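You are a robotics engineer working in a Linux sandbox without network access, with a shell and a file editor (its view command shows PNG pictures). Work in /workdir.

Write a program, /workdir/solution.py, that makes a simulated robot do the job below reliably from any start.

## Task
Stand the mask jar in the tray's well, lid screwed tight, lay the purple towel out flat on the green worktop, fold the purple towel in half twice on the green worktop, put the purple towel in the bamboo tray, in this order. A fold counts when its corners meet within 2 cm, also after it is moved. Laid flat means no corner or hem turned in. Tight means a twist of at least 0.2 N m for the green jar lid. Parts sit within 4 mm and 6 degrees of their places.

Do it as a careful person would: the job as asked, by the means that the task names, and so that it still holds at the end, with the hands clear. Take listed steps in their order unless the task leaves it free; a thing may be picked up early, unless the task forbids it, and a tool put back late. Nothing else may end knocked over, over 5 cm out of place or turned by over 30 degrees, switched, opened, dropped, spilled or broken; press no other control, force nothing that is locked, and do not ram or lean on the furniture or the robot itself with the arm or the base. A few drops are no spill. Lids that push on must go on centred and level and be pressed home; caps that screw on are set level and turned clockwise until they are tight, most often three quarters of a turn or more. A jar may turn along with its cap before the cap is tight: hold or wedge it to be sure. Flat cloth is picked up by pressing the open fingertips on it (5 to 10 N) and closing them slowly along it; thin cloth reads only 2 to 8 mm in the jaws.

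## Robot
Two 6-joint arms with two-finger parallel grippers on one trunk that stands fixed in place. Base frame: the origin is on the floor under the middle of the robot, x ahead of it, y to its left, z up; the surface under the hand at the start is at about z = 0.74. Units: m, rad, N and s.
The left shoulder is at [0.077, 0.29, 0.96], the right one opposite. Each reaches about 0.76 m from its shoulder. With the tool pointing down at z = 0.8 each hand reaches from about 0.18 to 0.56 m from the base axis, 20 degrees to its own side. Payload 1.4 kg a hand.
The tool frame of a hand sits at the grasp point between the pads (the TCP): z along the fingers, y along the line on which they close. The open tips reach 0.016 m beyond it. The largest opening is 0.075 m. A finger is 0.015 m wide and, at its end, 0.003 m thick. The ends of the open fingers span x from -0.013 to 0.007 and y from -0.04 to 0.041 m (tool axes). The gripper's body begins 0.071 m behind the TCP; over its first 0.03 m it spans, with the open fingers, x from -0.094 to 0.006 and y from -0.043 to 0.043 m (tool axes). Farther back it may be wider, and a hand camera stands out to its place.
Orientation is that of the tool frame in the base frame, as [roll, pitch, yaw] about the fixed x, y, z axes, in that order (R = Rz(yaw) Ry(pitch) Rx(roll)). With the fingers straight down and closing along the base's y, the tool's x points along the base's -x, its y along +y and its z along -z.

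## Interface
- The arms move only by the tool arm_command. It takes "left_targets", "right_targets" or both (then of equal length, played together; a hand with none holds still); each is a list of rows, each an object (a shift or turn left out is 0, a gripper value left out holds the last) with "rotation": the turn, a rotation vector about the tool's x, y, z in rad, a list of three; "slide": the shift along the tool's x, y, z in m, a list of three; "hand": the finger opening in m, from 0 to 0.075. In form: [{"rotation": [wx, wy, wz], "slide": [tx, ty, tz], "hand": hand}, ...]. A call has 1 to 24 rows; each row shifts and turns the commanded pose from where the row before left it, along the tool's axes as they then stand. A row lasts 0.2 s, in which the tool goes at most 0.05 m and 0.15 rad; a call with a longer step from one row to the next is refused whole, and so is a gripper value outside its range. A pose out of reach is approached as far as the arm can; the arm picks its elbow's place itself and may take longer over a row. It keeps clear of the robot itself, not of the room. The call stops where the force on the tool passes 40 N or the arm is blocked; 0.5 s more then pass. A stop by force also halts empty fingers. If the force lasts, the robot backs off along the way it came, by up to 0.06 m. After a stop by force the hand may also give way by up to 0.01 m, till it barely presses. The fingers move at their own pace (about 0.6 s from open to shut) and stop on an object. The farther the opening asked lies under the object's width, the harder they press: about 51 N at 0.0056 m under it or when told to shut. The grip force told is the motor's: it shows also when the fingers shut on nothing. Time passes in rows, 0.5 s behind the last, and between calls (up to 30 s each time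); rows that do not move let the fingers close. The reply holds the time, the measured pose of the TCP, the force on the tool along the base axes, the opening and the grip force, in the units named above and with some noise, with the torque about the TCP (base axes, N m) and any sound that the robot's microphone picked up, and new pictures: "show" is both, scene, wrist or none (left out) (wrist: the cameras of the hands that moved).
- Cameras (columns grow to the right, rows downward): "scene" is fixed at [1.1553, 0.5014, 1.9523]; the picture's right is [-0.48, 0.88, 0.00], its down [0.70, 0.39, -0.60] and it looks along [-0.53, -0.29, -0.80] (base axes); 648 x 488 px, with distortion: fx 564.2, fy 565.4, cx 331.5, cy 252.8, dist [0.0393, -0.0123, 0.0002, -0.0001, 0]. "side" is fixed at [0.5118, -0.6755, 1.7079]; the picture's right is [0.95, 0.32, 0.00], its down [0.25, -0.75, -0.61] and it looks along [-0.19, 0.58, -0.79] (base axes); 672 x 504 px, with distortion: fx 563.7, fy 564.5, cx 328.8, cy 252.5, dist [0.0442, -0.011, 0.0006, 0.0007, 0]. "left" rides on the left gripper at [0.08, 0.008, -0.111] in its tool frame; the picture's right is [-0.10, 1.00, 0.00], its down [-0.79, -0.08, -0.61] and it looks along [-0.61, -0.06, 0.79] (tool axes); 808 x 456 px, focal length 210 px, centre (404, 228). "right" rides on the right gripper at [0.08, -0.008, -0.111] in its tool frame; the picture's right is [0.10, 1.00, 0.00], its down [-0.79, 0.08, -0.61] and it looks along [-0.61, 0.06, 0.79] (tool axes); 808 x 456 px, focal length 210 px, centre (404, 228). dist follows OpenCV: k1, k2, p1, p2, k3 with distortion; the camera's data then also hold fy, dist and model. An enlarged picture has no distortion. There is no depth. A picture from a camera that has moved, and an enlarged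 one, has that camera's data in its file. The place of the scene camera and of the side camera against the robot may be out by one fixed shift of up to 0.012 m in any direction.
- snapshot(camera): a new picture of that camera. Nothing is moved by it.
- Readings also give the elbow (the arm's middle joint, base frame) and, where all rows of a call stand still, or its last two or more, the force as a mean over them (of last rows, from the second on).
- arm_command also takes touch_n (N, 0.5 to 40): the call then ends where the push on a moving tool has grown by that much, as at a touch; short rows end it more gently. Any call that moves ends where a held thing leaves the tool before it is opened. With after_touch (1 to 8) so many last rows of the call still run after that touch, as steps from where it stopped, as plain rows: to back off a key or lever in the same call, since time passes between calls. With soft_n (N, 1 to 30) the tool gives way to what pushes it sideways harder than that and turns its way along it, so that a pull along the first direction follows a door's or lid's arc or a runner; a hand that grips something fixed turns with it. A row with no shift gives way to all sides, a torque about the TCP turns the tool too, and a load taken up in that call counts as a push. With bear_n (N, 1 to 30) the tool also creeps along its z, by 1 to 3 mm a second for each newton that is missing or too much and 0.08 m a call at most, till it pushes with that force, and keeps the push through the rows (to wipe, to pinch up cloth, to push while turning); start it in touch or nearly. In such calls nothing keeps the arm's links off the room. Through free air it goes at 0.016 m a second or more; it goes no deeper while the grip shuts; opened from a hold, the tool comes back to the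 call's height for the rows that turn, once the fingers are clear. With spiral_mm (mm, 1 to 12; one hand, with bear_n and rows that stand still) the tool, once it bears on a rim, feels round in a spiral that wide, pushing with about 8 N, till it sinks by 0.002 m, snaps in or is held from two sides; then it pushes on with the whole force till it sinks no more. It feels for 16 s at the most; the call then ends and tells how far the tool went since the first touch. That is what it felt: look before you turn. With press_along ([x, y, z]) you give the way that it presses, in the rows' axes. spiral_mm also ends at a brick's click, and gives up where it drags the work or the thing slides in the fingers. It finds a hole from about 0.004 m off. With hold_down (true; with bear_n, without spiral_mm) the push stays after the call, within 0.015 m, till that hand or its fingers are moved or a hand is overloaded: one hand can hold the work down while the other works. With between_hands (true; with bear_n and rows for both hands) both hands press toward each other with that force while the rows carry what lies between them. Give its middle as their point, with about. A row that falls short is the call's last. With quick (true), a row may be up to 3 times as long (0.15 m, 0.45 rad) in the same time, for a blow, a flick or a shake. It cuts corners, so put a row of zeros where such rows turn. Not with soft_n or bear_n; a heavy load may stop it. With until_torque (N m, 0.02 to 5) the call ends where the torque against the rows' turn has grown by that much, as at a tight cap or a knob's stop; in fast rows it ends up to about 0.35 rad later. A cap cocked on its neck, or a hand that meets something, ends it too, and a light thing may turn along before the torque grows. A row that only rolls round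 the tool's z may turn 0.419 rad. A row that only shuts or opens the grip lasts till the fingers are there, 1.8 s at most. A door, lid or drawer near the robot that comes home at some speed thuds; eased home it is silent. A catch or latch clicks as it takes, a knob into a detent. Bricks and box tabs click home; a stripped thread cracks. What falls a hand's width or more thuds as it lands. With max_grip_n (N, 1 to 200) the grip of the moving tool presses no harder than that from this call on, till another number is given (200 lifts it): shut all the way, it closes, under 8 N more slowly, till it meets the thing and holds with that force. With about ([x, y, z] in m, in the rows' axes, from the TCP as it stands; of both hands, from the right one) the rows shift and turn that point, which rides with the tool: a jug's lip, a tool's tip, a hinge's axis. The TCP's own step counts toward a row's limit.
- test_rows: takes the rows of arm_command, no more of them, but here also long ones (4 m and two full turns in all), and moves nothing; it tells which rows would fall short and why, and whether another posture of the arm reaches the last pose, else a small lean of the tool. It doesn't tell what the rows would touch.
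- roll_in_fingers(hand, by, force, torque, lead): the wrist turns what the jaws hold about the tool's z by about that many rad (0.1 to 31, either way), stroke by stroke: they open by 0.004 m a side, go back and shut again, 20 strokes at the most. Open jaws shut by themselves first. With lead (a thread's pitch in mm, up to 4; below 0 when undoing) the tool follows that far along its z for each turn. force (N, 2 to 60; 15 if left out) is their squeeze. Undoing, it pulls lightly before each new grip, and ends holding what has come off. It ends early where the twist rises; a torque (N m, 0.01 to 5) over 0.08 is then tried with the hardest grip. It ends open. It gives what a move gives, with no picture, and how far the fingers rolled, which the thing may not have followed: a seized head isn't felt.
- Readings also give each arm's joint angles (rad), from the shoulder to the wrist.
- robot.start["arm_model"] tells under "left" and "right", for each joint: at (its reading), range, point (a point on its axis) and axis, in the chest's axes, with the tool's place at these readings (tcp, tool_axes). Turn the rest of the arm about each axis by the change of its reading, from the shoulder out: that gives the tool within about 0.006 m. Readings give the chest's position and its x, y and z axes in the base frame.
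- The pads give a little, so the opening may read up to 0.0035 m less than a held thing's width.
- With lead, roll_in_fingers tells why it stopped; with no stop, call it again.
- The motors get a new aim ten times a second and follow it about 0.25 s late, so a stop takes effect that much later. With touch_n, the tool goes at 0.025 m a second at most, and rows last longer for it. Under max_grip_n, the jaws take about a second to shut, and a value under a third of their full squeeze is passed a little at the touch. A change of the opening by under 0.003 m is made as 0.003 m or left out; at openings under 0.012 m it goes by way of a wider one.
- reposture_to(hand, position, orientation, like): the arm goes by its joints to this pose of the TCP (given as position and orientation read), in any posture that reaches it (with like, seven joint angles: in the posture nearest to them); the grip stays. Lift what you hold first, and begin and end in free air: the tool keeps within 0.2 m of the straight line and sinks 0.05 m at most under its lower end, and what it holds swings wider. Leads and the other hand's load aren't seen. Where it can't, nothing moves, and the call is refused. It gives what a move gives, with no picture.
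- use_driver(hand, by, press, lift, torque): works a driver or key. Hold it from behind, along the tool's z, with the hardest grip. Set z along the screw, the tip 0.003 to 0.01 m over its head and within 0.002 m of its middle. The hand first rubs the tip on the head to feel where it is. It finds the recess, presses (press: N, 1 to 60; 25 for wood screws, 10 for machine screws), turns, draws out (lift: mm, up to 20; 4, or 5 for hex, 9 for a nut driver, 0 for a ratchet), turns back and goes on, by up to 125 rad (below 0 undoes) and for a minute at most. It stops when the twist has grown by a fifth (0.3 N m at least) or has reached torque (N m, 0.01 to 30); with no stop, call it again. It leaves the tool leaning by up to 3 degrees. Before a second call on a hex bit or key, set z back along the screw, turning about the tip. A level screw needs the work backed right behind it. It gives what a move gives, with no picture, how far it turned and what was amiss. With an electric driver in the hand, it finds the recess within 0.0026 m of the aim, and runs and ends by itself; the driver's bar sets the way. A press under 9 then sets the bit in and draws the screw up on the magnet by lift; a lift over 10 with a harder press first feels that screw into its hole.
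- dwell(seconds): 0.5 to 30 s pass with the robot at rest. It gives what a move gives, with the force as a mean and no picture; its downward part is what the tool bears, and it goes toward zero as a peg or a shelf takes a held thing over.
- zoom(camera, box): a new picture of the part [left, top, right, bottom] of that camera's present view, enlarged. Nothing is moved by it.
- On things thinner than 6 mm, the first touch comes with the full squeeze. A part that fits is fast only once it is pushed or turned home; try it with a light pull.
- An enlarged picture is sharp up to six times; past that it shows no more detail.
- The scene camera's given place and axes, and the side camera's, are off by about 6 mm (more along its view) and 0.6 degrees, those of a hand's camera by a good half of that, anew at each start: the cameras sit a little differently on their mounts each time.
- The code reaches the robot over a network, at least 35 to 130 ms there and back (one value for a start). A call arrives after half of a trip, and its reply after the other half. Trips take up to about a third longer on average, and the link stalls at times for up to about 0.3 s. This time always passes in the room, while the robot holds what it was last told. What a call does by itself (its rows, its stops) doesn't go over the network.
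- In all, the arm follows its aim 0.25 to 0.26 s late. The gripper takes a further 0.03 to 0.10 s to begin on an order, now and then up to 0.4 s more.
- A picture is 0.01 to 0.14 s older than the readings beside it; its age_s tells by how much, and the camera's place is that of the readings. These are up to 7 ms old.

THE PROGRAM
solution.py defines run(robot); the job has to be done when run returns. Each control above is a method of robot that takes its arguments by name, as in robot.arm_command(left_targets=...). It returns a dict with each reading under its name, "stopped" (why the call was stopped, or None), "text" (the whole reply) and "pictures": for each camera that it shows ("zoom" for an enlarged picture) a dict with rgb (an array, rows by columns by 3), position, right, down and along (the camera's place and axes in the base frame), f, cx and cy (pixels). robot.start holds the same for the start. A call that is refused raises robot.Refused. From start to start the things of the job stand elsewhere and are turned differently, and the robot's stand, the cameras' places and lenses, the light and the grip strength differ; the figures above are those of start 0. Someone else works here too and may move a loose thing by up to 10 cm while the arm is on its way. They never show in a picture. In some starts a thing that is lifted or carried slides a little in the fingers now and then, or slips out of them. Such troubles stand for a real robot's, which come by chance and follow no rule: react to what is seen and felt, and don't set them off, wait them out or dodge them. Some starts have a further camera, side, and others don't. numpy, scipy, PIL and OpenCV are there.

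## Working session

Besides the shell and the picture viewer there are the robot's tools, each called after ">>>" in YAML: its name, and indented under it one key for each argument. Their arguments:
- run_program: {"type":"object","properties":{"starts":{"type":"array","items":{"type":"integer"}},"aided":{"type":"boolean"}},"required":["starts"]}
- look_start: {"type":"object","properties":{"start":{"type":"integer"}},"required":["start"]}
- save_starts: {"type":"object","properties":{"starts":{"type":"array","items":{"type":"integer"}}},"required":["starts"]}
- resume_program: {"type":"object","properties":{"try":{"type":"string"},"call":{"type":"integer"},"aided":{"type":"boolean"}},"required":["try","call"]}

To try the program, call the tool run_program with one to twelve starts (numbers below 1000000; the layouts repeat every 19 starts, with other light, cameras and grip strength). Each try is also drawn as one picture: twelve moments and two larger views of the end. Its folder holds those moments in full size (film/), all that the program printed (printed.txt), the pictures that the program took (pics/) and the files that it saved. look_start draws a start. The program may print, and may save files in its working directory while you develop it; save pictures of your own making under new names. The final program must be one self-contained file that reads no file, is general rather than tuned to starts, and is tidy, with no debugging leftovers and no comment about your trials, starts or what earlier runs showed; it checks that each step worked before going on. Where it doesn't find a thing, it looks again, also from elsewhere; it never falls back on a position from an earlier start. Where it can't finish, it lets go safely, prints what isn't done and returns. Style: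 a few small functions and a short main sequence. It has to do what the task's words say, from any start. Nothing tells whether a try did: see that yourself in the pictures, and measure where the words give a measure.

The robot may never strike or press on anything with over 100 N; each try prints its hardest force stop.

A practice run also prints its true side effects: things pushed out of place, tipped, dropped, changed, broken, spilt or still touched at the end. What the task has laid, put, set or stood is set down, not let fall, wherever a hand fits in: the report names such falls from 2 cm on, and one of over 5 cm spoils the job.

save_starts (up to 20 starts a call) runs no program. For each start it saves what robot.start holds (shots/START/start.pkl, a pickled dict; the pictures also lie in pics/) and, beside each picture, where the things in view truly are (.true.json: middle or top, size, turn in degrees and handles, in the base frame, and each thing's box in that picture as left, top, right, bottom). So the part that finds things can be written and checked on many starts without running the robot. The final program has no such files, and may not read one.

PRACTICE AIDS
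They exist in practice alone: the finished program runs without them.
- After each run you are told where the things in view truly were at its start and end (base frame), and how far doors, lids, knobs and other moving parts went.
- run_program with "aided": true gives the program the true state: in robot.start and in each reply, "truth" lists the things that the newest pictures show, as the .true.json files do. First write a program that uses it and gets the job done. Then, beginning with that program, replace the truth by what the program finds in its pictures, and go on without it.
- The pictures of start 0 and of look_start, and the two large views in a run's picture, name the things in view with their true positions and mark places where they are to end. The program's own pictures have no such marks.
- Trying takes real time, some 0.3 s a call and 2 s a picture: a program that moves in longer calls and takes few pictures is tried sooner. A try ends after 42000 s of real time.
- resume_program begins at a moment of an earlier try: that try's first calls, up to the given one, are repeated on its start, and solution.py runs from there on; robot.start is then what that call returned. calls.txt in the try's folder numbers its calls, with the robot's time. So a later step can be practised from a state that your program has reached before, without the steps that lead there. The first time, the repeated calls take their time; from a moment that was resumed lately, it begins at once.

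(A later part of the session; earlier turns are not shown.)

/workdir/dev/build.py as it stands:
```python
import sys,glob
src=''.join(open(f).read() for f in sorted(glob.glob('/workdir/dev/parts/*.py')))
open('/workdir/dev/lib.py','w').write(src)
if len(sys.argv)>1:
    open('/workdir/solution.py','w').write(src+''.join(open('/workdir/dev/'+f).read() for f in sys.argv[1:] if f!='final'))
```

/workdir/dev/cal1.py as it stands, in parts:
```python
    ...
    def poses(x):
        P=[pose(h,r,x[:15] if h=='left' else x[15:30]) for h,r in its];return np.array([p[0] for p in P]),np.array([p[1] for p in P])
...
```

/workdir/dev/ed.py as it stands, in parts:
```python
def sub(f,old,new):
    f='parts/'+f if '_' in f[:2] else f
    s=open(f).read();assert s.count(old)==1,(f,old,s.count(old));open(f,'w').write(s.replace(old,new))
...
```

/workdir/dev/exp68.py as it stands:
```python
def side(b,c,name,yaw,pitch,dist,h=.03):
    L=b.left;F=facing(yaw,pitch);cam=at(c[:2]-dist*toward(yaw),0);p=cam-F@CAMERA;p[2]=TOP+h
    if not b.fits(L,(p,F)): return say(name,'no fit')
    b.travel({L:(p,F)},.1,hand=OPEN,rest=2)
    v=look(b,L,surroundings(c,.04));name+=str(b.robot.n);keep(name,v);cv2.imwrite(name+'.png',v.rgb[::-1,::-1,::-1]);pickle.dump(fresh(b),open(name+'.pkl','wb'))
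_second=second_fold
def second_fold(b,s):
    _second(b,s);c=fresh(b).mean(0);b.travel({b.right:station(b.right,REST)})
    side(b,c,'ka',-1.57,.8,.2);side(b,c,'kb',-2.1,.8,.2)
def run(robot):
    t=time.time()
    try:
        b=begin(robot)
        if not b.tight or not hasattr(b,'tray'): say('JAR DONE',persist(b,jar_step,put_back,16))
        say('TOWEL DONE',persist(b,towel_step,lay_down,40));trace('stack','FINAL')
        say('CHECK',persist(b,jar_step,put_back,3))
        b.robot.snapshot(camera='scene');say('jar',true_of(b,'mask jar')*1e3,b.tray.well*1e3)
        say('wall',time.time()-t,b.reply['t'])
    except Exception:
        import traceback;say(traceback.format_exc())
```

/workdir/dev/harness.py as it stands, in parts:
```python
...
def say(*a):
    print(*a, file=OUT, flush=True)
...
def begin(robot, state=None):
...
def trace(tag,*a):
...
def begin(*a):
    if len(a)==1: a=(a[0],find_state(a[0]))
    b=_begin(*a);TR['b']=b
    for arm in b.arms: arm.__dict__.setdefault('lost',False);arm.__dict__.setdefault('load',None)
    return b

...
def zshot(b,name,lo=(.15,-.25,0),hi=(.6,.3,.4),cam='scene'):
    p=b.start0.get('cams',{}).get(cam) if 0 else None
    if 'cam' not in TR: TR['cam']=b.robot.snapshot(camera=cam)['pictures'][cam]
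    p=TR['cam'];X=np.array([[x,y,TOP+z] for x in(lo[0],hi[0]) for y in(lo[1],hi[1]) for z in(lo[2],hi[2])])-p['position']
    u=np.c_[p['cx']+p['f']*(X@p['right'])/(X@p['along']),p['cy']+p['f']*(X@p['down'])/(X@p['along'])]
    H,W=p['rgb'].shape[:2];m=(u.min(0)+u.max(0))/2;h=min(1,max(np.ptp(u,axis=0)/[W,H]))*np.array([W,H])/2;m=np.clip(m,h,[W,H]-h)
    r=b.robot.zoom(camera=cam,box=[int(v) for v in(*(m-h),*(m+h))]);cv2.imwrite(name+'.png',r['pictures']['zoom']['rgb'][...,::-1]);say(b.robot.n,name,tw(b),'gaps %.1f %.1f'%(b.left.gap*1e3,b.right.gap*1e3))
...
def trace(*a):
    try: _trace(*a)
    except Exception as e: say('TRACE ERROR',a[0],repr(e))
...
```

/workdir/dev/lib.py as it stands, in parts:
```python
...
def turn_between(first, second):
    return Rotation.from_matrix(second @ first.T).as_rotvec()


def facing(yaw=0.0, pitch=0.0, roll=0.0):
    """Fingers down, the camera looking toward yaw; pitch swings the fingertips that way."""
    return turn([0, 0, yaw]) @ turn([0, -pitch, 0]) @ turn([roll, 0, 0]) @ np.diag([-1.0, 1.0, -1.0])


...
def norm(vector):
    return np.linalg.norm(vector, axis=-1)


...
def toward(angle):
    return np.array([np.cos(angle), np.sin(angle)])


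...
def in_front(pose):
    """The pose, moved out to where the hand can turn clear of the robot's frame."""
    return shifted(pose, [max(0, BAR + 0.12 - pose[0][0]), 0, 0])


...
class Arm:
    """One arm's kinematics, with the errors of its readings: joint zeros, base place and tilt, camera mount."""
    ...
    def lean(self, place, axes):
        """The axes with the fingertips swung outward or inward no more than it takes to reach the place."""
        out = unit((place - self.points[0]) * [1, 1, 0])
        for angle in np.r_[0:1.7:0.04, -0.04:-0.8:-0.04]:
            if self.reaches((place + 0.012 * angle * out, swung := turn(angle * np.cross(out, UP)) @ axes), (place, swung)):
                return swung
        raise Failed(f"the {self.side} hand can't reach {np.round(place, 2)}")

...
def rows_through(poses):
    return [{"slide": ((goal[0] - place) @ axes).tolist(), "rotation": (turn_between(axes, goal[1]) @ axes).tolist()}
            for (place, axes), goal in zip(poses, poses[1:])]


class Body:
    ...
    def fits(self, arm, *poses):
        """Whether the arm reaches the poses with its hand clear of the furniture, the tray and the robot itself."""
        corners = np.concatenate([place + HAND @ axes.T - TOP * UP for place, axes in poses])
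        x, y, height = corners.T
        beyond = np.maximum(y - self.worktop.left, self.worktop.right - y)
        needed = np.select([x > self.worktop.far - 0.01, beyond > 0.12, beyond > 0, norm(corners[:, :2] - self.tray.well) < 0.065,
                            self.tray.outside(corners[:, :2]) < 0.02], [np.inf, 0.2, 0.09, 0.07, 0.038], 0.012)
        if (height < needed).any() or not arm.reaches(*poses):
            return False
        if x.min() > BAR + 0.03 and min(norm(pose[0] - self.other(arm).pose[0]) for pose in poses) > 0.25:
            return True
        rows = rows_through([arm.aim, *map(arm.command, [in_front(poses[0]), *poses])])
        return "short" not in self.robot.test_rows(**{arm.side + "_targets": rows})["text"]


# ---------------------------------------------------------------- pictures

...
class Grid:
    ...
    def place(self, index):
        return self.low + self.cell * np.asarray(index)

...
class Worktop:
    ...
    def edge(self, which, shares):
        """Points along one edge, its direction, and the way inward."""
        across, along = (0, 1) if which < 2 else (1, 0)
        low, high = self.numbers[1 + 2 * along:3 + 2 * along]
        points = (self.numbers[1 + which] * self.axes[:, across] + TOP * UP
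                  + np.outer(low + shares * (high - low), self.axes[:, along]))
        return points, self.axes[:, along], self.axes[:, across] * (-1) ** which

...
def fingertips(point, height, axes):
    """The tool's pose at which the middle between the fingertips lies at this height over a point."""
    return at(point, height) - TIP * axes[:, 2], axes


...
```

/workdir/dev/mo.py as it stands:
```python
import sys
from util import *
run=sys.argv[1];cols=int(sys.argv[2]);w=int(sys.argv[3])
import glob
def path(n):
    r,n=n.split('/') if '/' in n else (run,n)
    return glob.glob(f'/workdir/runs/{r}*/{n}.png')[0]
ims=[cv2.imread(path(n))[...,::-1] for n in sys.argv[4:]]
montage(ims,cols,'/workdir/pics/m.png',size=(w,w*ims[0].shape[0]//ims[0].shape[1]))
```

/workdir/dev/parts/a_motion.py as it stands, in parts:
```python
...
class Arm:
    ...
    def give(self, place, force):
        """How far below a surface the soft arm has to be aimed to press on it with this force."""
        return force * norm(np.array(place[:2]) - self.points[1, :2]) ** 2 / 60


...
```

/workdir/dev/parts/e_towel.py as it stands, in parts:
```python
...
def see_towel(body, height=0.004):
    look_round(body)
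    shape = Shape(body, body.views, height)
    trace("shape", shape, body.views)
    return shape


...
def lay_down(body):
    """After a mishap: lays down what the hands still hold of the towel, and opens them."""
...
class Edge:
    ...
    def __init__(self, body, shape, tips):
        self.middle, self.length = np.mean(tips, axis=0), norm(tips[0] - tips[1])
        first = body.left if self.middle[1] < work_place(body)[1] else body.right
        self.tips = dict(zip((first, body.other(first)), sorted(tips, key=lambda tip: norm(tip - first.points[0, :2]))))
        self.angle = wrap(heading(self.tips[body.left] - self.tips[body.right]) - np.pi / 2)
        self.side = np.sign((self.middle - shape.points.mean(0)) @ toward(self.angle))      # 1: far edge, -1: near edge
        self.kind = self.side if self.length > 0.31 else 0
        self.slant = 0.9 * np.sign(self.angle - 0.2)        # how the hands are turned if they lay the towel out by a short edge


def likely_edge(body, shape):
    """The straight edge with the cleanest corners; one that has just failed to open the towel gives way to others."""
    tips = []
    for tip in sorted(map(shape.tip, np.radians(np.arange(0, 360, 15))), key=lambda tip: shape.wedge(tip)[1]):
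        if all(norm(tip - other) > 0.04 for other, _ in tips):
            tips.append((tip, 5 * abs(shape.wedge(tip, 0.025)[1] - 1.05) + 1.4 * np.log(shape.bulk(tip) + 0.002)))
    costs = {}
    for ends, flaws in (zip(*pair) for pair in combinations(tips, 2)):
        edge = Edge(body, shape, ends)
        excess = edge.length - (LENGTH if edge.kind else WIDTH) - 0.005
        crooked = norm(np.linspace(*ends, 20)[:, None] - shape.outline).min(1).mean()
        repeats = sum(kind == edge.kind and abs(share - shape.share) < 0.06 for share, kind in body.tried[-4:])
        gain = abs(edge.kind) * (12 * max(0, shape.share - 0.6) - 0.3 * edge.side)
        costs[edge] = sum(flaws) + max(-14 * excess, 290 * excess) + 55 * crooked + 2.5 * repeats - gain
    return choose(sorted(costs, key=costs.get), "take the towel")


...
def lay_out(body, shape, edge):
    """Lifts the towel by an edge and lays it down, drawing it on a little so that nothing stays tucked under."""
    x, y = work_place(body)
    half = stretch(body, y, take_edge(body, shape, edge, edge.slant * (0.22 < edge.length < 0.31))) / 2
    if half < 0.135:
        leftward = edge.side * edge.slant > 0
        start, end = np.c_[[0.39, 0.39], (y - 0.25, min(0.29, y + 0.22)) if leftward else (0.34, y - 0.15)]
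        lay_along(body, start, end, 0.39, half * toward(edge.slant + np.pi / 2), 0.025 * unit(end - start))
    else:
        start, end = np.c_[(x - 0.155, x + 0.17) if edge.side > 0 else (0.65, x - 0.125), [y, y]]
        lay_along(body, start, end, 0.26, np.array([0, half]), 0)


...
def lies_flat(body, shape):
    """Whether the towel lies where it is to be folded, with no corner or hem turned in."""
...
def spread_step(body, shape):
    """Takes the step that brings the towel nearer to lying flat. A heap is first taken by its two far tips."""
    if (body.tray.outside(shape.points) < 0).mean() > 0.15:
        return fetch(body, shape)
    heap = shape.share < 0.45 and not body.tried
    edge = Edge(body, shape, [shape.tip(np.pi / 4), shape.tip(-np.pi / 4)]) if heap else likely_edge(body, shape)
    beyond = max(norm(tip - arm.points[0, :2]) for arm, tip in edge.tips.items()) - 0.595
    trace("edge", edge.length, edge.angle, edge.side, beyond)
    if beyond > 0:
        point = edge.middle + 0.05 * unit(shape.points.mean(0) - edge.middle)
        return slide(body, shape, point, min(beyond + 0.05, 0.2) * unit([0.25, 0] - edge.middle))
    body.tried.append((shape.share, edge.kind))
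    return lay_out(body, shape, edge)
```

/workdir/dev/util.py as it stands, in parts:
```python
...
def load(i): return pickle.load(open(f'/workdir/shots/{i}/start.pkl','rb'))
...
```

```bash
cd /workdir/dev; ls ../runs/093_start88 | head -40 | tr '\n' ' '; head -30 ../runs/093_start88/dev.txt | cut -c1-200; cat parts/d_jar.py
```

```text
c503.png c503.true c503.view c505.png c505.true c505.view c511.png c511.true c511.view c513.png c513.true c513.view c516.png c516.true c516.view c518.png c518.true c518.view c529.png c529.true c529.view c535.png c535.true c535.view c539.png c539.true c539.view calls.txt dev.txt film film.png ka554.pkl ka554.png ka554.view kb558.pkl kb558.png kb558.view l541.png l541.view m1.png 12 pick the jar 0 0.13
15 measure [m1] the jar [475.5 348.8   0. ] 0.26 0.81
18 at l [474 348 32] [-0.0 0.0 0.13] Fz 0.5 gap 75.0 [473.5 348.5  32. ]
23 hold [m2] the jar [453.  358.9  19.7] 0.15 -0.001084 [-2.1  0.  31.8]
25 down -0.001894
56 FAILED the left hand can't reach [0.3 0.4 0.8]
84 FAILED the left hand can't reach [0.3 0.4 0.8]
109 FAILED the left hand can't reach [0.3 0.4 0.8]
134 FAILED the left hand can't reach [0.3 0.4 0.8]
162 FAILED the left hand can't reach [0.3 0.4 0.8]
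190 FAILED the left hand can't reach [0.3 0.4 0.8]
218 FAILED the left hand can't reach [0.3 0.4 0.8]
246 FAILED the left hand can't reach [0.3 0.4 0.8]
274 FAILED the left hand can't reach [0.3 0.4 0.8]
302 FAILED the left hand can't reach [0.3 0.4 0.8]
330 FAILED the left hand can't reach [0.3 0.4 0.8]
358 FAILED the left hand can't reach [0.3 0.4 0.8]
386 FAILED the left hand can't reach [0.3 0.4 0.8]
414 FAILED the left hand can't reach [0.3 0.4 0.8]
442 FAILED the left hand can't reach [0.3 0.4 0.8]
JAR DONE False
447 shape 0.253 [[284 57 3] [455 50 3] [487 207 7] [276 88 22]] open 0.26 top 74
447 grip [457.5 185.1] -0.71
450 pinch l [457 183 22] [-0.0 -0.01 -0.71] Fz 9.8 gap 5.2
454 shape 0.446 [[289 58 3] [453 46 3] [457 398 19] [387 193 37]] open 0.41 top 46
454 grip [432.7  83.7] -0.04594
457 pinch r [442 95 20] [0.46 0.02 -0.07] Fz 8.5 gap 4.3
464 stretch 0.37 0.01905 0.0047 0.0043
471 shape 0.779 [[289 -131 12] [561 -146 4] [560 270 11] [414 57 12]] open 0.77 top 30
471 survey 0 [  8.5   5.   30.  120.3]


# ---------------------------------------------------------------- the jar

PAD = np.array([-0.002, 0.0, 0.01])          # the middle of the fingertips' pads, in the tool's axes
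LID_SET = 0.042                              # height of the lid's lower edge as it lies on the neck
WELL_FLOOR = 0.005
MEETING = np.array([0.35, 0.24]), 0.17       # where, and how high, both hands hold the jar
SIDE_START = at([0.3, -0.05], 0.22), facing(1.15, 0.8)
SWINGS = np.array(sorted(np.arange(-1.65, 1.66, 0.15), key=abs))
PITCHES = np.arange(-0.72, 0.85, 0.12)
TIGHT = 0.4                                  # the twist at which the lid is left


class Hold:
    """How a thing sits in a hand: its foot in the tool's axes, and the hand's pitch with the thing upright.
    others are the places of the round things that it has to keep clear of."""

    def __init__(self, thing, pitch, others=()):
        self.thing, self.pitch, self.others = thing, pitch, others
        self.foot = PAD - thing.level * facing(0, pitch)[2]

    def tool(self, point, height, yaw):
        """The tool's pose at which the thing stands upright with its foot at this height."""
        axes = facing(yaw, self.pitch)
        return at(point, height) - axes @ self.foot, axes

    def pose(self, tool, tilt=0.0):
        """The thing's pose, if it has swung between the pads by tilt."""
        swing = turn([0, tilt, 0])
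        return tool[0] + tool[1] @ (PAD + swing @ (self.foot - PAD)), tool[1] @ swing @ facing(0, self.pitch).T

    def note(self, tool, pose):
        up = pose[1][:, 2] @ tool[1]
        self.foot, self.pitch = (pose[0] - tool[0]) @ tool[1] * [1, 0, 1], np.arctan2(-up[0], -up[2])


def holds_round(arm):
    return 0.048 < arm.gap < 0.058


def outward(arm, point):
    return heading(point - arm.points[0, :2])


def yaws(body, arm, hold, point, height, spare=0.0):
    """The yaws at which the hand can set its thing down at a point, or by spare beyond it; the most outward first."""
    point = point + spare * toward(outward(arm, point))
    for yaw in outward(arm, point) + SWINGS:
        if body.fits(arm, hold.tool(point, height + 0.04, yaw), hold.tool(point, height, yaw)):
            yield yaw


def can_set(*how):
    return next(yaws(*how), None) is not None


def choose(choices, what):
    for choice in choices:
        return choice
    raise Failed(f"no way was found to {what}")


def can_take(body, arm, hold, point, yaw):
    """Whether the hand can come down on a thing at a point, or a little off it, and see it as it does."""
    poses = [hold.tool(point + spare * toward(outward(arm, point)), 0, yaw) for spare in (-0.008, 0.012)]
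    in_sight = poses[0][0][0] + poses[0][1][0] @ (CAMERA - 0.03 * UP) > BAR
    return in_sight and all(body.fits(arm, shifted(backed_off(pose, 0.05), 0.04 * UP), pose) for pose in poses)


def holds(body, arm, thing, point, goal, others):
    """The holds and yaws that serve at the point and at the goal: first the upright ones with room for the fingers."""
    angles = outward(arm, point) + SWINGS
    across = 0.042 * toward(angles + np.pi / 2).T
    room = np.minimum(*clearance(body, np.array([point + across, point - across]), others))
    costs = 60 * np.maximum(0, 0.016 - room) + 0.05 * abs(SWINGS)
    pitches = [pitch for pitch in PITCHES if abs(pitch - 0.2) < 0.7 and can_set(body, arm, Hold(thing, pitch), *goal, 0.015)]
    for _, pitch, yaw in sorted((abs(pitch) + cost, pitch, yaw) for pitch in pitches for cost, yaw in zip(costs, angles)):
        if can_take(body, arm, hold := Hold(thing, pitch, others), point, yaw):
            yield hold, yaw


def check_hold(body, arm, hold, view=None):
    """Looks how the thing sits in the fingers now."""
    if not holds_round(arm):
        raise Failed(f"{hold.thing.name} isn't in the hand")
    tool = arm.pose
    place, axes = hold.pose(tool)
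    view = view or look(body, arm, place + 1.5 * hold.thing.points @ axes.T)
    tilts = np.r_[0:0.1:0.025, -0.025:-0.1:-0.025, 0.1:0.5:0.05, -0.1:-0.5:-0.05]
    pose, score = match(view, hold.thing, [hold.pose(tool, tilt) for tilt in tilts], tool[1].T[::2], 0.008, ~view.clear, doubt=7)
    trace("hold", view, hold.thing, pose, score, hold.pitch, hold.foot)
    hold.note(tool, pose)
    trace("held", hold.pitch, hold.foot)
    return pose


def close_on(body, arm, hold, point, yaw):
    """Finds a thing from just above it, and shuts the fingers on it."""
    thing = hold.thing
    above = (thing.height - thing.level + 0.025) / np.cos(hold.pitch)
    body.travel({arm: backed_off(hold.tool(point, 0, yaw), above)}, height=0.12, hand=OPEN, rest=2)
    point = measure(look(body, arm, surroundings(point, thing.height)), thing, point)
    pose = hold.tool(point, 0, yaw)
    body.settle(arm, backed_off(pose, above - 0.015), backed_off(pose, 0.006), pose)
    trace("at", arm, pose)
    hold.note(arm.pose, (at(point, 0), np.eye(3)))
    body.grip([arm], 0)
    if not holds_round(arm):
        raise Failed(f"the fingers missed {thing.name}")
    return point


def lift(body, arm, hold, point, yaw):
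    trace("pick", hold.thing.name, hold.pitch, yaw)
    point = close_on(body, arm, hold, point, yaw)
    arm.load = hold, point
    if body.go(arm, hold.tool(point, 0.025, yaw), step=0.015) or not holds_round(arm):
        raise Failed(f"{hold.thing.name} slipped out of the fingers")


def pick(body, arm, thing, point, goal, others=()):
    hold, yaw = choose(holds(body, arm, thing, point, goal, others), f"take {thing.name}")
    lift(body, arm, hold, point, yaw)
    return hold


def carry(body, arm, hold, point, height, yaw):
    """Takes a held thing to hover at a point, no higher than what lies on the way demands."""
    way, goal = np.linspace(hold.pose(arm.pose)[0][:2], point, 30), hold.tool(point, height, yaw)
    over = 0.1 if clearance(body, way, tray=False).min() < 0.03 else 0.065 if clearance(body, way, hold.others).min() < 0.06 else 0.025
    body.travel({arm: goal}, height=goal[0][2] - TOP - height + over, step=0.025, rest=2)


def align(body, arm, hold, target, point, yaw):
    """Brings a held thing just over a target, after a look past it at the target; gives where that is."""
    height = target.height + 0.02
    past = next(point + by * toward(yaw) for by in (0.05, 0.035, 0.02, 0)
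                if by == 0 or body.fits(arm, hold.tool(point + by * toward(yaw), height, yaw)))
    carry(body, arm, hold, past, height, yaw)
    view = look(body, arm, np.r_[surroundings(point, target.height), surroundings(past, height + hold.thing.height)])
    point = measure(view, target, point, hidden=outline(view, hold.thing, check_hold(body, arm, hold, view)))
    body.go(arm, hold.tool(point, height, yaw), step=0.02)
    return point


def press(body, arm, hold, point, height, yaw, force):
    """Lowers a held thing onto its seat; gives how far above the seat it stays."""
    body.settle(arm, hold.tool(point, height - arm.give(point, force), yaw))
    return hold.pose(arm.pose)[0][2] - TOP - height


def seat(body, arm, hold, target, point, height, yaw):
    """Lowers a held thing into its seat in a target; where it stays on the rim, tries round about."""
    point = align(body, arm, hold, target, point, yaw) - 0.001 * toward(outward(arm, point))
    for shift in (0, *(0.0025 * toward(yaw + sixth * np.pi / 3) for sixth in (3, 0, 2, 5, 1, 4))):
        body.settle(arm, *(hold.tool(point + shift, target.height + gap, yaw) for gap in (0.009, 0.005, 0.002)))
        above = press(body, arm, hold, point + shift, height, yaw, 3)
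        trace("seat", target.name, above, hold.pose(arm.pose)[0][:2] - point)
        if above < (target.height - height) / 2:
            arm.load = None
            return hold.pose(arm.pose)[0][:2]
    raise Failed(f"{hold.thing.name} did not go home")


def let_go(body, arm):
    """Takes the push off a thing, opens the fingers and draws them off it."""
    body.go(arm, arm.pose)
    body.grip([arm], OPEN)
    arm.load = None
    body.go(arm, backed_off(arm.aimed, 0.045))


def set_down(body, arm, hold, point):
    yaw = choose(yaws(body, arm, hold, point, 0), f"set {hold.thing.name} down")
    carry(body, arm, hold, point, 0.02, yaw)
    check_hold(body, arm, hold)
    body.settle(arm, hold.tool(point, 0.006, yaw))
    trace("down", press(body, arm, hold, point, 0, yaw, 3))
    let_go(body, arm)


def feel_down(body, arm, hold, point):
    """Lowers a thing whose place in the fingers is in doubt till it rests, and lets go."""
    yaw = choose(yaws(body, arm, hold, point, 0), f"set {hold.thing.name} down")
    body.go(arm, raised(arm.aimed, 0.08))
    carry(body, arm, hold, point, 0.045, yaw)
    for height in np.arange(0.03, -0.06, -0.005):
        if body.go(arm, hold.tool(point, height, yaw)) or (arm.pose[0] - arm.aimed[0])[2] > 0.005:
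            break
    let_go(body, arm)


def free_spot(body, cost, others=()):
    """The place on the worktop with room for the jar and the fingers that costs least."""
    places = Grid((0.28, -0.3), (0.6, 0.5), 0.01).points.reshape(-1, 2)
    room = np.minimum(clearance(body, places, others), body.worktop.room(places))
    return places[np.argmin(cost(places) + 20 * np.maximum(0, 0.06 - room))]


def outside_zone(body, places, margin=0.0):
    """How far places lie outside the zone in which the left hand can turn freely while it points down."""
    distance = norm(places - body.left.points[0, :2])
    beyond = np.maximum.reduce([distance - 0.41, 0.29 - places[..., 0], places[..., 1] - body.worktop.left + 0.045])
    return np.maximum(0, beyond + margin)


def twist(body, arm, centre, angle, **options):
    """Turns the hand clockwise about the upright through centre, by the angle or as far as it can."""
    poses, (place, axes) = [], arm.aimed
    for swing in (turn(-part * UP) for part in np.sign(angle) * np.arange(0.12, abs(angle) + 0.01, 0.12)):
        pose = at(centre, 0) + swing @ (place - at(centre, 0)), swing @ axes
        if not body.fits(arm, shifted(pose, (arm.pose[0] - place) * UP)):
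            break
        poses.append(pose)
    return 0.12 * len(poses), body.go(arm, *poses, **options)


def put_lid_on(body, lid, jar):
    """Sets the lid on the neck and turns it till the jar, pressed on the worktop, turns along."""
    arm = body.left
    hold = pick(body, arm, LID, lid, (jar, LID_SET), [jar])
    yaw = choose(sorted(yaws(body, arm, hold, jar, LID_SET, 0.01), reverse=True), "set the lid on")
    jar = seat(body, arm, hold, OPEN_JAR, jar, LID_SET, yaw)
    press(body, arm, hold, jar, LID_SET, yaw, 10)
    turned = twist(body, arm, jar, 3)[0]
    trace("turned", turned, arm)
    while turned < 5:
        jar = hold.pose(arm.pose)[0][:2]
        let_go(body, arm)
        hold = Hold(SHUT_JAR, 0.0)
        yaw = choose(sorted(yaws(body, arm, hold, jar, 0, 0.01), reverse=True), "turn the lid")
        jar = close_on(body, arm, hold, jar, yaw)
        press(body, arm, hold, jar, 0, yaw, 14)
        turned += max(1, twist(body, arm, jar, 3)[0])
        trace("turned", turned, arm)
    let_go(body, arm)


def steady_jar(body, hold):
    """The right hand takes the jar's body from the side, while the left one holds it by the lid."""
    arm, foot = body.right, hold.pose(body.left.pose)[0]
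    height, axes = foot[2] - TOP, facing(1.15, np.pi / 2)
    body.travel({arm: SIDE_START}, hand=OPEN, rest=0)
    body.settle(arm, *(backed_off((foot + RAISED_JAR.level * UP, axes), by) for by in (0.07, 0.045)))
    view = look(body, arm, surroundings(foot, height + 0.06, height))
    seen = match(view, RAISED_JAR, [(foot, np.eye(3))], axes.T[:2], 0.012, ~view.clear, doubt=2)[0][0]
    trace("measure", view, RAISED_JAR, (seen, np.eye(3)), seen - foot)
    body.settle(arm, *(backed_off((seen + RAISED_JAR.level * UP, axes), by) for by in (0.02, 0.006, 0)))
    body.grip([arm], 0)
    trace("side", arm, body.left)
    if not holds_round(arm):
        raise Failed("the right hand missed the jar")
    body.move({arm: [arm.pose] for arm in body.arms}, rest=2)


def draw_away(body):
    """The right hand lets go of the jar's body and leaves."""
    arm = body.right
    body.grip([arm], OPEN)
    body.go(arm, backed_off(arm.aimed, 0.07), SIDE_START, station(arm, REST))


def twist_felt(body):
    return (body.reply["left_wrist_torque"][2] - body.reply["right_wrist_torque"][2]) / 2


def screw_home(body, hold):
    """One stroke of the left hand against the right one; gives whether the lid is tight."""
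    arm, start = body.left, body.left.aimed
    trace("stroke", arm, body.right)
    if twist(body, arm, hold.pose(arm.aimed)[0], 2.2, step=0.02, until_torque=0.25)[1]:
        for _ in range(12):
            trace("tight", twist_felt(body), arm, body.right)
            if twist_felt(body) > TIGHT:
                return True
            body.send({arm: [{"rotation": [0, 0, 0.05]}, {}]})
            arm.aim = arm.aim[0], arm.aim[1] @ turn([0, 0, 0.05])
    body.grip([arm], OPEN)
    body.go(arm, start)
    body.settle(arm, hold.tool(*MEETING, heading(-start[1][:, 0])))
    body.grip([arm], 0)
    return False


def tighten(body, jar):
    """Lifts the jar by its lid and screws that tight against the other hand; gives how the jar is then held."""
    arm = body.left
    hold = pick(body, arm, SHUT_JAR, jar, MEETING)
    carry(body, arm, hold, *MEETING, 1.3)
    check_hold(body, arm, hold)
    steady_jar(body, hold)
    tight = any(screw_home(body, hold) for _ in range(4))
    draw_away(body)
    check_hold(body, arm, hold)
    if not tight:
        raise Failed("the lid did not get tight")
    return hold


def shared_spot(body):
    return free_spot(body, lambda places: np.maximum(*(norm(places - arm.points[0, :2]) for arm in body.arms)))


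def move(body, thing, point, goal, others=()):
    set_down(body, body.left, pick(body, body.left, thing, point, (goal, 0), others), goal)


def bring_near(body, thing, point, others=()):
    move(body, thing, point, free_spot(body, lambda places: 8 * outside_zone(body, places, 0.015) + norm(places - point), others), others)


def stand_in_well(body, jar, well):
    arm = body.right
    hold = pick(body, arm, SHUT_JAR, jar, (well, WELL_FLOOR))
    seat(body, arm, hold, WELL, well, WELL_FLOOR, choose(yaws(body, arm, hold, well, WELL_FLOOR, 0.008), "reach the well"))
    let_go(body, arm)


def closer_look(body, arm, lid):
    """Looks closely at a closed jar that may have fallen; gives it as it stands or lies, and where."""
    body.travel({arm: (at(lid, 0.12), facing(outward(arm, lid)))}, rest=2)
    view = look(body, arm, [at(lid + 0.07 * corner, height) for corner in CORNERS for height in (0, 0.07)])
    tips = [(0, 0, 0), (np.pi, 0, 0)] + [(*(np.pi / 2 * toward(way)), 0) for way in np.radians(np.arange(0, 360, 12))]
    things = [Round("the fallen jar", 0.026, JAR_EDGES, tipped=tip, lift=lift) for tip in tips for lift in (0.001, 0.015, 0.03)]
    fits = [match(view, thing, [(at(lid, 0) - 0.02 * thing.axis * [1, 1, 0], np.eye(3))], np.eye(3)[:2], 0.022, ~view.clear) for thing in things]
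    best = np.argmax([score - thing.level for thing, (_, score) in zip(things, fits)])
    trace("measure", view, things[best], *fits[best], things[best].axis / 1e3, things[best].level)
    return things[best], fits[best][0][0][:2]


def stand_up(body, arm, thing, point):
    """Tips a fallen jar back on its foot or, where the hand can't swing so far there, first brings it nearer."""
    goal = free_spot(body, lambda places: abs(norm(places - arm.points[0, :2]) - 0.31) + 0.2 * norm(places - point))
    ends = np.array([pitch for pitch in PITCHES if can_set(body, arm, Hold(thing, pitch), goal, 0)] + [0])
    if abs(thing.axis[2]) < 0.5:
        swings = {heading(thing.axis) + quarter * np.pi / 2: np.pi / 2 * np.cos(quarter * np.pi / 2) for quarter in range(4)}
    else:
        swings = {outward(arm, point) + swing: np.pi / 2 * (thing.axis[2] < 0) for swing in SWINGS}
    tries = [(2 + abs(pitch), yaw, pitch, pitch) for yaw in swings for pitch in ends]
    tries += [(abs(end - pitch - swing), yaw, pitch, end) for yaw, swing in swings.items() for pitch in PITCHES for end in ends
              if abs(swing) > 1 and abs(end - pitch - swing) < 0.5]
    yaw, pitch, end = choose((how for _, *how in sorted(tries) if can_take(body, arm, Hold(thing, how[1]), point, how[0])), "take the fallen jar")
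    trace("right", yaw, pitch, end, goal)
    lift(body, arm, Hold(thing, pitch), point, yaw)
    feel_down(body, arm, Hold(thing, end), goal)


def standing_jar(body):
    """Where the closed jar stands. If it has fallen, it is put right, and None is given."""
    jar = spot(body, is_lid, 0.047, 0.62)
    if jar is not None and not body.troubled:
        return jar
    if (lid := spot(body, is_lid, 0.035, 0.08)) is None:
        raise Failed("the jar was not found")
    arm = body.left if lid[1] > 0 else body.right
    thing, point = closer_look(body, arm, lid)
    body.troubled = thing.axis[2] < 0.5 or thing.level > 0.03
    return stand_up(body, arm, thing, point) if body.troubled else point


def closing_step(body, jar):
    lid, body.tight = spot_lid(body), False
    if lid is None:
        raise Failed("the lid was not found")
    if outside_zone(body, jar):
        bring_near(body, OPEN_JAR, jar, [lid])
    elif outside_zone(body, lid, -0.07):
        bring_near(body, LID, lid, [jar])
    else:
        put_lid_on(body, lid, jar)


def placing_step(body, jar):
    shared = shared_spot(body)
    if not body.tight and outside_zone(body, jar, -0.02):
        bring_near(body, SHUT_JAR, jar)
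    elif not body.tight:
        hold, body.tight = tighten(body, jar), True
        set_down(body, body.left, hold, shared if can_set(body, body.left, hold, shared, 0) else jar)
    elif norm(jar - body.right.points[0, :2]) > norm(shared - body.right.points[0, :2]) + 0.03 and jar[1] > 0:
        move(body, SHUT_JAR, jar, shared)
    else:
        stand_in_well(body, jar, body.tray.well)


def jar_step(body):
    """Looks where the jar and its lid are and takes the next step; gives whether the closed jar stands in the well."""
    look_round(body)
    if (jar := spot_open_jar(body)) is not None:
        closing_step(body, jar)
    elif (jar := standing_jar(body)) is not None:
        trace("step", jar)
        if body.tight and norm(jar - body.tray.well) < 0.015:
            return True
        placing_step(body, jar)
    return False


def put_back(body):
    """After a mishap: sets down on a free spot what a hand still carries, and opens the hands."""
    if abs(body.right.pose[1][2, 2]) < 0.5:
        draw_away(body)
    for arm in body.arms:
        if arm.load and holds_round(arm):
            hold, point = arm.load
            feel_down(body, arm, hold, free_spot(body, lambda places: norm(places - point) + 0.5 * norm(places - arm.points[0, :2]), hold.others))
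        elif arm.pose[0][2] < TOP + 0.1:
            let_go(body, arm)
```

```bash
cd /workdir/dev; cat > /tmp/e.py <<'E'
from ed import *
sub('a_motion','''        rows = rows_through([arm.aim, *map(arm.command, [in_front(poses[0]), *poses])])
''','''        try:
            rows = rows_through([arm.aim, *map(arm.command, [in_front(poses[0]), *poses])])
        except Failed:
            return False
''')
E
cat ed.py; PYTHONPATH=. python3 /tmp/e.py; python3 build.py; cat > /tmp/r.py <<'E'
import sys;sys.path.insert(0,'/workdir/dev')
from lib import *
import pickle,glob
st=pickle.load(open('/workdir/runs/093_start93/state_516.pkl','rb'))
A=[]
for d in st['arms']:
    a=Arm.__new__(Arm);a.__dict__.update(d);A.append(a)
def need(a,p,h):
    try:
        P=fingertips(p,h,facing());return round(float(norm(turn_between(P[1],a.lean(*P)))),2)
    except Failed: return None
for s in [(0.39,.34),(0.35,.34),(0.33,.34),(0.35,.32),(0.35,.30),(0.39,.3),(0.39,-.22),(.35,-.22)]:
  for sl in (.9,-.9):
    print(s,sl,[[need(a,np.array(s)+a.sign*.12*toward(sl+np.pi/2),h) for a in A] for h in (.413,.37)])
E
python3 /tmp/r.py
```

```text
def sub(f,old,new):
    f='parts/'+f if '_' in f[:2] else f
    s=open(f).read();assert s.count(old)==1,(f,old,s.count(old));open(f,'w').write(s.replace(old,new))
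def between(f,a,b,new):
    f='parts/'+f if '_' in f[:2] else f
    s=open(f).read();i=s.index(a);j=s.index(b,i) if b else len(s);open(f,'w').write(s[:i]+new+s[j:])
(0.39, 0.34) 0.9 [[0.6, None], [0.44, 1.56]]
(0.39, 0.34) -0.9 [[0.76, 1.2], [0.6, 1.04]]
(0.35, 0.34) 0.9 [[0.6, 1.56], [0.44, 1.4]]
(0.35, 0.34) -0.9 [[0.68, 1.12], [0.52, 1.0]]
(0.33, 0.34) 0.9 [[0.64, 1.48], [0.48, 1.36]]
(0.33, 0.34) -0.9 [[0.64, 1.08], [0.48, 0.96]]
(0.35, 0.32) 0.9 [[0.64, 1.44], [0.48, 1.32]]
(0.35, 0.32) -0.9 [[0.64, 1.04], [0.52, 0.92]]
(0.35, 0.3) 0.9 [[0.64, 1.36], [0.48, 1.24]]
(0.35, 0.3) -0.9 [[0.64, 1.0], [0.52, 0.88]]
(0.39, 0.3) 0.9 [[0.6, 1.52], [0.44, 1.36]]
(0.39, 0.3) -0.9 [[0.76, 1.04], [0.6, 0.92]]
(0.39, -0.22) 0.9 [[0.84, 0.72], [0.72, 0.56]]
(0.39, -0.22) -0.9 [[1.24, 0.6], [1.12, 0.44]]
(0.35, -0.22) 0.9 [[0.8, 0.64], [0.64, 0.52]]
(0.35, -0.22) -0.9 [[1.12, 0.68], [1.0, 0.48]]Traceback (most recent call last):
  File "/tmp/e.py", line 2, in <module>
    sub('a_motion','''        rows = rows_through([arm.aim, *map(arm.command, [in_front(poses[0]), *poses])])
    ~~~^^^^^^^^^^^^^^^^^^^^^^^^^^^^^^^^^^^^^^^^^^^^^^^^^^^^^^^^^^^^^^^^^^^^^^^^^^^^^^^^^^^^^^^^^^^^^^^^^^^^^^
    ''','''        try:
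    ^^^^^^^^^^^^^^^^^^^
    ...<2 lines>...
                return False
                ^^^^^^^^^^^^
    ''')
    ^^^^
  File "/workdir/dev/ed.py", line 3, in sub
    s=open(f).read();assert s.count(old)==1,(f,old,s.count(old));open(f,'w').write(s.replace(old,new))
      ~~~~^^^
FileNotFoundError: [Errno 2] No such file or directory: 'parts/a_motion'
```

```bash
cd /workdir/dev; sed -i "s/'a_motion'/'a_motion.py'/" /tmp/e.py; cat >> /tmp/e.py <<'E'
sub('e_towel.py','np.c_[[0.39, 0.39], (y - 0.25, min(0.29, y + 0.22)) if leftward else (0.34, y - 0.15)]','np.c_[[0.35, 0.4], (y - 0.25, min(0.29, y + 0.22)) if leftward else (0.32, y - 0.15)]')
E
PYTHONPATH=. python3 /tmp/e.py; cat > exp69.py <<'E'
Q=dict(n=4,pics=1)
def pic(b,n):
    if Q['pics']: zshot(b,n,(.2,-.2,0),(.55,.35,.42))
_lead=lead
def lead(b,paths,**k):
    if len(paths)==2 and len(paths[b.left])==2: pic(b,'held')
    _lead(b,paths,**k)
    if k.get('step')==.04: pic(b,'a%d'%len(paths[b.left]))
def run(robot):
    b=begin(robot)
    try:
        for i in range(Q['n']):
            s=see_towel(b)
            if lies_flat(b,s): say(0,'FLAT');break
            try: spread_step(b,s)
            except Failed as e: trace('FAILED',e);lay_down(b)
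            Q['pics']=0
        else: see_towel(b)
    except Exception:
        import traceback;say(traceback.format_exc())
E
python3 build.py harness.py exp69.py; cat hs.py mr.py | head -60
```

```text
import sys,re,glob
# compact towel history: python3 hs.py run [starts]
for f in sorted(glob.glob(f'/workdir/runs/{sys.argv[1]}_start*/dev.txt'),key=lambda f:int(f.split('start')[-1].split('/')[0])):
    s=f.split('start')[-1].split('/')[0]
    if sys.argv[2:] and s not in sys.argv[2:]: continue
    out=[];last=None
    for l in open(f):
        w=l.split()
        if len(w)<2: continue
        if w[1]=='shape':
            if last=='pinch': continue
            out.append(f' {w[0]}:{w[2][1:4] if w[2][0]=="0" else w[2][:4]}')
        elif w[1] in('stretch','swept','slid'): out.append({'stretch':'L','swept':'W','slid':'S'}[w[1]])
        elif w[1]=='FAILED': out.append('!')
        elif w[1]=='REDO': out.append('REDO'+''.join(w[2:]))
        elif w[1]=='FOLD1': out.append('F1'+re.sub(r'\s','',' '.join(re.findall(r'\[[-\d, ]*\]',l)[:4:2])))
        elif w[1] in('FOLD2','SHOVED','END','FINAL'): out.append({'FOLD2':'F2','SHOVED':'s','END':'E','FINAL':' FINAL'}[w[1]]+'='+w[-1])
        elif w[0] in('JAR','TOWEL','CHECK'): out.append(' '+w[0][0]+w[-1][0])
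        elif w[0].startswith('Traceback'): out.append(' CRASH')
        if w[0]!='!': last=w[1]
    print(s,''.join(out))
import sys,glob,re
from util import *
run=sys.argv[1];w=int(sys.argv[2]);n=int(sys.argv[3]);ims=[]
for s in sys.argv[4:]:
    s,_,k=s.partition(':');k=int(k or 0);d=f'/workdir/runs/{run}_start{s}/';fs=[];last=None
    for l in open(d+'dev.txt'):
        a=l.split()
        if len(a)<2 or a[0]=='!': continue
        if a[1]=='shape' and last!='pinch': fs.append([a[0],[],''])
        elif a[1]=='grip' and fs: fs[-1][1].append(np.array(re.search(r'\[(.*?)\]',l)[1].split(),float))
        elif a[1] in('stretch','swept','slid','FAILED') and fs: fs[-1][2]+={'stretch':'L','swept':'W','slid':'S','FAILED':'!'}[a[1]]
        last=a[1]
    row=[]
    for c,g,t in fs[k:k+n]:
        i=np.ascontiguousarray(cv2.imread(d+f'o{c}.png')[...,::-1]);H,W=i.shape[:2]
        for p in g: cv2.drawMarker(i,(int(W-(p[1]+330)/1.2),int(H-(p[0]-170)/1.2)),(0,255,0),1,16,3)
        i=cv2.resize(i[40:480,0:560],(w,w*440//560),interpolation=cv2.INTER_AREA)
        cv2.putText(i,s+'/'+c+t,(2,12),0,.42,(0,0,0),1);row.append(i)
    ims+=row+[0*row[0]]*(n-len(row))
montage(ims,n,'/workdir/pics/m.png')
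```

>>> resume_program:
  try: "093_start93"
  call: 516
  aided: true

```text
start 93: the program ran to its end; ended at 1172 s after 55 calls; force stops 0; side effects: none; picture: runs/096_start93/film.png
truly, at the start (base frame, m): mask jar middle [0.545, 0.267, 0.764], turned -86.0 degrees; green jar lid middle [0.253, 0.324, 0.747], turned 68.0 degrees; purple towel middle [0.439, 0.132, 0.765], its own corners [[0.364, 0.059, 0.743], [0.528, 0.044, 0.743], [0.533, 0.218, 0.766], [0.354, 0.078, 0.773]], 26% lying open; green worktop top [0.435, 0.038, 0.74], turned -90.0 degrees; tray top [0.301, -0.298, 0.745], turned -90.0 degrees; compact lid middle [0.305, 0.62, 0.814], turned to -0.0 degrees (shut 0.0, open 115.0); blush compact middle [0.305, 0.62, 0.805], turned -90.0 degrees; tester wipe middle [0.404, 0.567, 0.804], its own corners [[0.373, 0.6, 0.803], [0.375, 0.54, 0.803], [0.435, 0.534, 0.803], [0.433, 0.594, 0.803]], 100% lying open; stray mascara middle [0.395, 0.68, 0.86], turned 0.0 degrees; bamboo tray middle [0.337, -0.298, 0.753], turned -90.0 degrees; tester brush middle [0.338, 0.737, 0.808], turned 86.0 degrees; tester brush middle [0.338, 0.777, 0.808], turned 86.0 degrees; glass cloth middle [0.538, 0.638, 0.803], its own corners [[0.459, 0.71, 0.804], [0.467, 0.562, 0.803], [0.614, 0.567, 0.803], [0.606, 0.715, 0.803]], 100% lying open
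truly, at the end (base frame, m): mask jar middle [0.47, -0.298, 0.769], turned 89.0 degrees; green jar lid middle [0.47, -0.298, 0.791], turned 68.0 degrees; purple towel middle [0.378, 0.037, 0.749], its own corners [[0.283, 0.243, 0.744], [0.462, 0.164, 0.754], [0.52, -0.165, 0.755], [0.289, -0.086, 0.747]], 52% lying open; green worktop top [0.435, 0.038, 0.74], turned -90.0 degrees; tray top [0.301, -0.298, 0.745], turned -90.0 degrees; tester wipe middle [0.404, 0.567, 0.804], its own corners [[0.373, 0.6, 0.803], [0.375, 0.54, 0.803], [0.435, 0.534, 0.803], [0.433, 0.594, 0.803]], 100% lying open; compact lid middle [0.305, 0.62, 0.814], turned to -0.0 degrees (shut 0.0, open 115.0); bamboo tray middle [0.337, -0.298, 0.753], turned -90.0 degrees; blush compact middle [0.305, 0.62, 0.805], turned -90.0 degrees; pink scent flask middle [0.275, -0.583, 0.774], turned -85.0 degrees; atomiser pump middle [0.425, -0.603, 0.782], turned -90.0 degrees; stray mascara middle [0.395, 0.68, 0.86], turned 0.0 degrees; purple scent flask middle [0.291, -0.653, 0.774], turned -87.0 degrees; atomiser pump middle [0.425, -0.653, 0.782], turned -90.0 degrees; pump holder middle [0.425, -0.653, 0.769], turned -90.0 degrees; tester brush middle [0.338, 0.737, 0.808], turned 86.0 degrees
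truly, parts that move: compact lid turns from 0 (shut) to 115 (open) degrees: -0 at the start, -0 to -0 on the way, -0 at the end
```

```bash
cd /workdir/dev; grep -v '^  !' ../runs/096_start93/dev.txt | cut -c1-150; python3 mr.py 096 300 5 93; cp ../pics/m.png ../pics/m2.png; python3 mo.py ../runs/096_start93 3 400 held a1 a5
```

```text
from /workdir/runs/093_start93/state_516.pkl
519 shape 0.610 [[293 319 3] [339 76 3] [530 -128 3] [266 -108 8]] open 0.61 top 24
519 edge 0.27 1.50 -1.00 -0.09153
519 grip [301.7 -94.2] 0.52
522 pinch l [308 -98 21] [-0.01 -0.03 0.51] Fz 8.6 gap 4.3
526 shape 0.093 [[280 300 3] [336 58 2] [554 -79 20] [387 84 69]] open 0.36 top 69
526 grip [514.7 -64.7] 0.74
530 pinch r [516 -63 23] [0.17 0.15 0.75] Fz 9.3 gap 4.3
532 held [[279 299 3] [340 57 2] [540 -60 5] [387 86 68]] open 0.37 top 68 gaps 3.6 4.3
536 stretch 0.21 0.02309 0.0036 0.0043
538 a1 [[284 441 21] [464 250 27] [460 277 413] [250 375 418]] open 0.11 top 431 gaps 3.6 4.3
541 a5 [[252 288 3] [523 234 12] [497 -141 17] [305 -13 57]] open 0.61 top 57 gaps 3.6 4.0
546 shape 0.646 [[252 288 3] [523 234 12] [509 -154 16] [287 -49 6]] open 0.65 top 34
546 edge 0.34 0.09945 -1.00 -0.26
546 grip [311.4 -19.6] -0.15
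549 pinch r [312 -17 20] [0.01 0.01 -0.15] Fz 6.1 gap 4.3
549 grip [262.9 252.7] -0.27
553 pinch l [267 255 20] [-0.0 -0.0 -0.27] Fz 1.1 gap 0.0
553 FAILED the fingers missed the towel
559 shape 0.649 [[247 277 3] [521 237 12] [505 -158 16] [284 -54 7]] open 0.66 top 34
559 edge 0.28 -1.72 -1.00 0.01187
562 slid [389. 205.] [-29.2 -54.5] l [369 156 21] [0.0 0.01 -0.28] Fz 2.9 gap 50.4
565 shape 0.588 [[263 262 3] [489 204 14] [513 -164 16] [285 -72 7]] open 0.59 top 40
565 edge 0.23 -1.83 -1.00 0.004494
568 slid [378.5 173.5] [-26.1 -47.9] l [362 131 20] [0.0 0.01 -0.38] Fz 3.1 gap 50.0
571 shape 0.516 [[280 244 4] [459 165 14] [518 -163 15] [286 -85 7]] open 0.52 top 45
```

View /workdir/pics/m2.png

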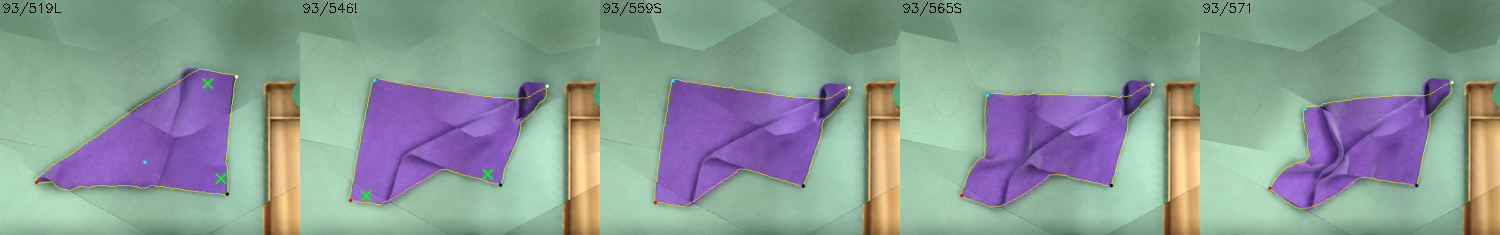

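View /workdir/pics/m.png

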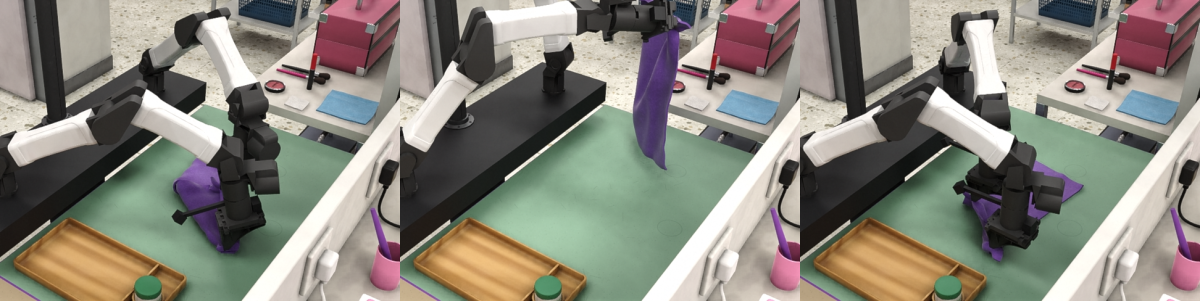

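```bash
cd /workdir/dev; cat > pf.py <<'E'
import glob,re,sys,numpy as np
R=[]
for f in sum((glob.glob(f'/workdir/runs/{p}_start*/dev.txt') for p in sys.argv[1:]),[]):
    last=''
    for l in open(f):
        w=l.split()
        if len(w)<2 or w[0]=='!': continue
        if w[1]=='pinch' and last=='grip':
            for m in re.finditer(r'([lr]) \[(-?\d+) (-?\d+) (-?\d+)\] \[.*?\] Fz (\S+) gap (\S+)',l):
                s=1 if m[1]=='l' else -1;R.append((np.hypot(int(m[2])-77,int(m[3])-290*s),int(m[4]),float(m[5]),float(m[6])))
        last=w[1]
R=np.array(R)
for a in range(150,650,50):
    k=(R[:,0]>=a)&(R[:,0]<a+50)
    if k.any(): print(a,k.sum(),'z',np.median(R[k,1]),'F',np.percentile(R[k,2],[10,50,90]).round(1),'miss',(R[k,3]<1.5).sum())
print(R[R[:,3]<1.5].round(1).tolist())
E
python3 pf.py '08[4-9]' '09*'
```

```text
150 3 z 20.0 F [1.3 2.1 3.5] miss 1
200 44 z 20.0 F [3.3 5.6 8.5] miss 1
250 48 z 20.0 F [3.9 5.9 9.7] miss 1
300 22 z 19.0 F [4.1 6.7 9.3] miss 1
350 23 z 20.0 F [5.9 7.8 9.7] miss 3
400 36 z 20.0 F [6.8 8.  9.3] miss 2
450 72 z 20.0 F [ 7.5  9.1 10.3] miss 3
500 44 z 22.0 F [ 7.2  8.9 10.2] miss 2
550 16 z 22.0 F [ 7.6  8.6 10.1] miss 0
600 2 z 20.0 F [7.4 7.6 7.8] miss 0
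[[503.1, 23.0, -0.4, 0.0], [230.5, 20.0, 4.9, 0.0], [263.2, 20.0, 5.2, 0.7], [309.7, 21.0, 6.9, 0.0], [467.9, 19.0, 7.1, 0.4], [445.4, 20.0, 7.2, 0.0], [466.9, 20.0, 9.0, 0.0], [504.1, 22.0, 8.9, 0.0], [406.0, 21.0, 8.3, 0.0], [351.5, 25.0, 10.1, 0.0], [362.6, 23.0, 8.6, 0.0], [369.0, 20.0, 6.4, 0.0], [193.2, 20.0, 1.1, 0.0], [460.5, 23.0, 10.7, 0.0]]
```

```bash
cd /workdir/dev; cat > /tmp/e.py <<'E'
from ed import *
sub('a_motion.py','force * norm(np.array(place[:2]) - self.points[1, :2]) ** 2 / 60','force * max(0.25, norm(place[:2] - self.points[1, :2])) ** 2 / 60')
sub('e_towel.py','''        self.slant = ''','''        self.beyond = max(norm(tip - arm.points[0, :2]) for arm, tip in self.tips.items()) - 0.595      # the arms' reach
        self.slant = ''')
sub('e_towel.py','+ 2.5 * repeats - gain','+ 2.5 * repeats + 2 * (edge.beyond > 0) - gain')
sub('e_towel.py','''    beyond = max(norm(tip - arm.points[0, :2]) for arm, tip in edge.tips.items()) - 0.595
    trace("edge", edge.length, edge.angle, edge.side, beyond)
    if beyond > 0:''','''    trace("edge", edge.length, edge.angle, edge.side, edge.beyond)
    if edge.beyond > 0:''')
sub('e_towel.py','min(beyond + 0.05, 0.2)','min(edge.beyond + 0.05, 0.2)')
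E
PYTHONPATH=. python3 /tmp/e.py; grep -n "give(" parts/*.py | cut -c1-170; python3 build.py harness.py exp68.py; python3 -c "import lib"
```

```text
parts/a_motion.py:179:    def give(self, place, force):
parts/d_jar.py:149:    body.settle(arm, hold.tool(point, height - arm.give(point, force), yaw))
parts/e_towel.py:118:    return fingertips(point, 0.002 + LAYER * layers - arm.give(point, force), axes)
```

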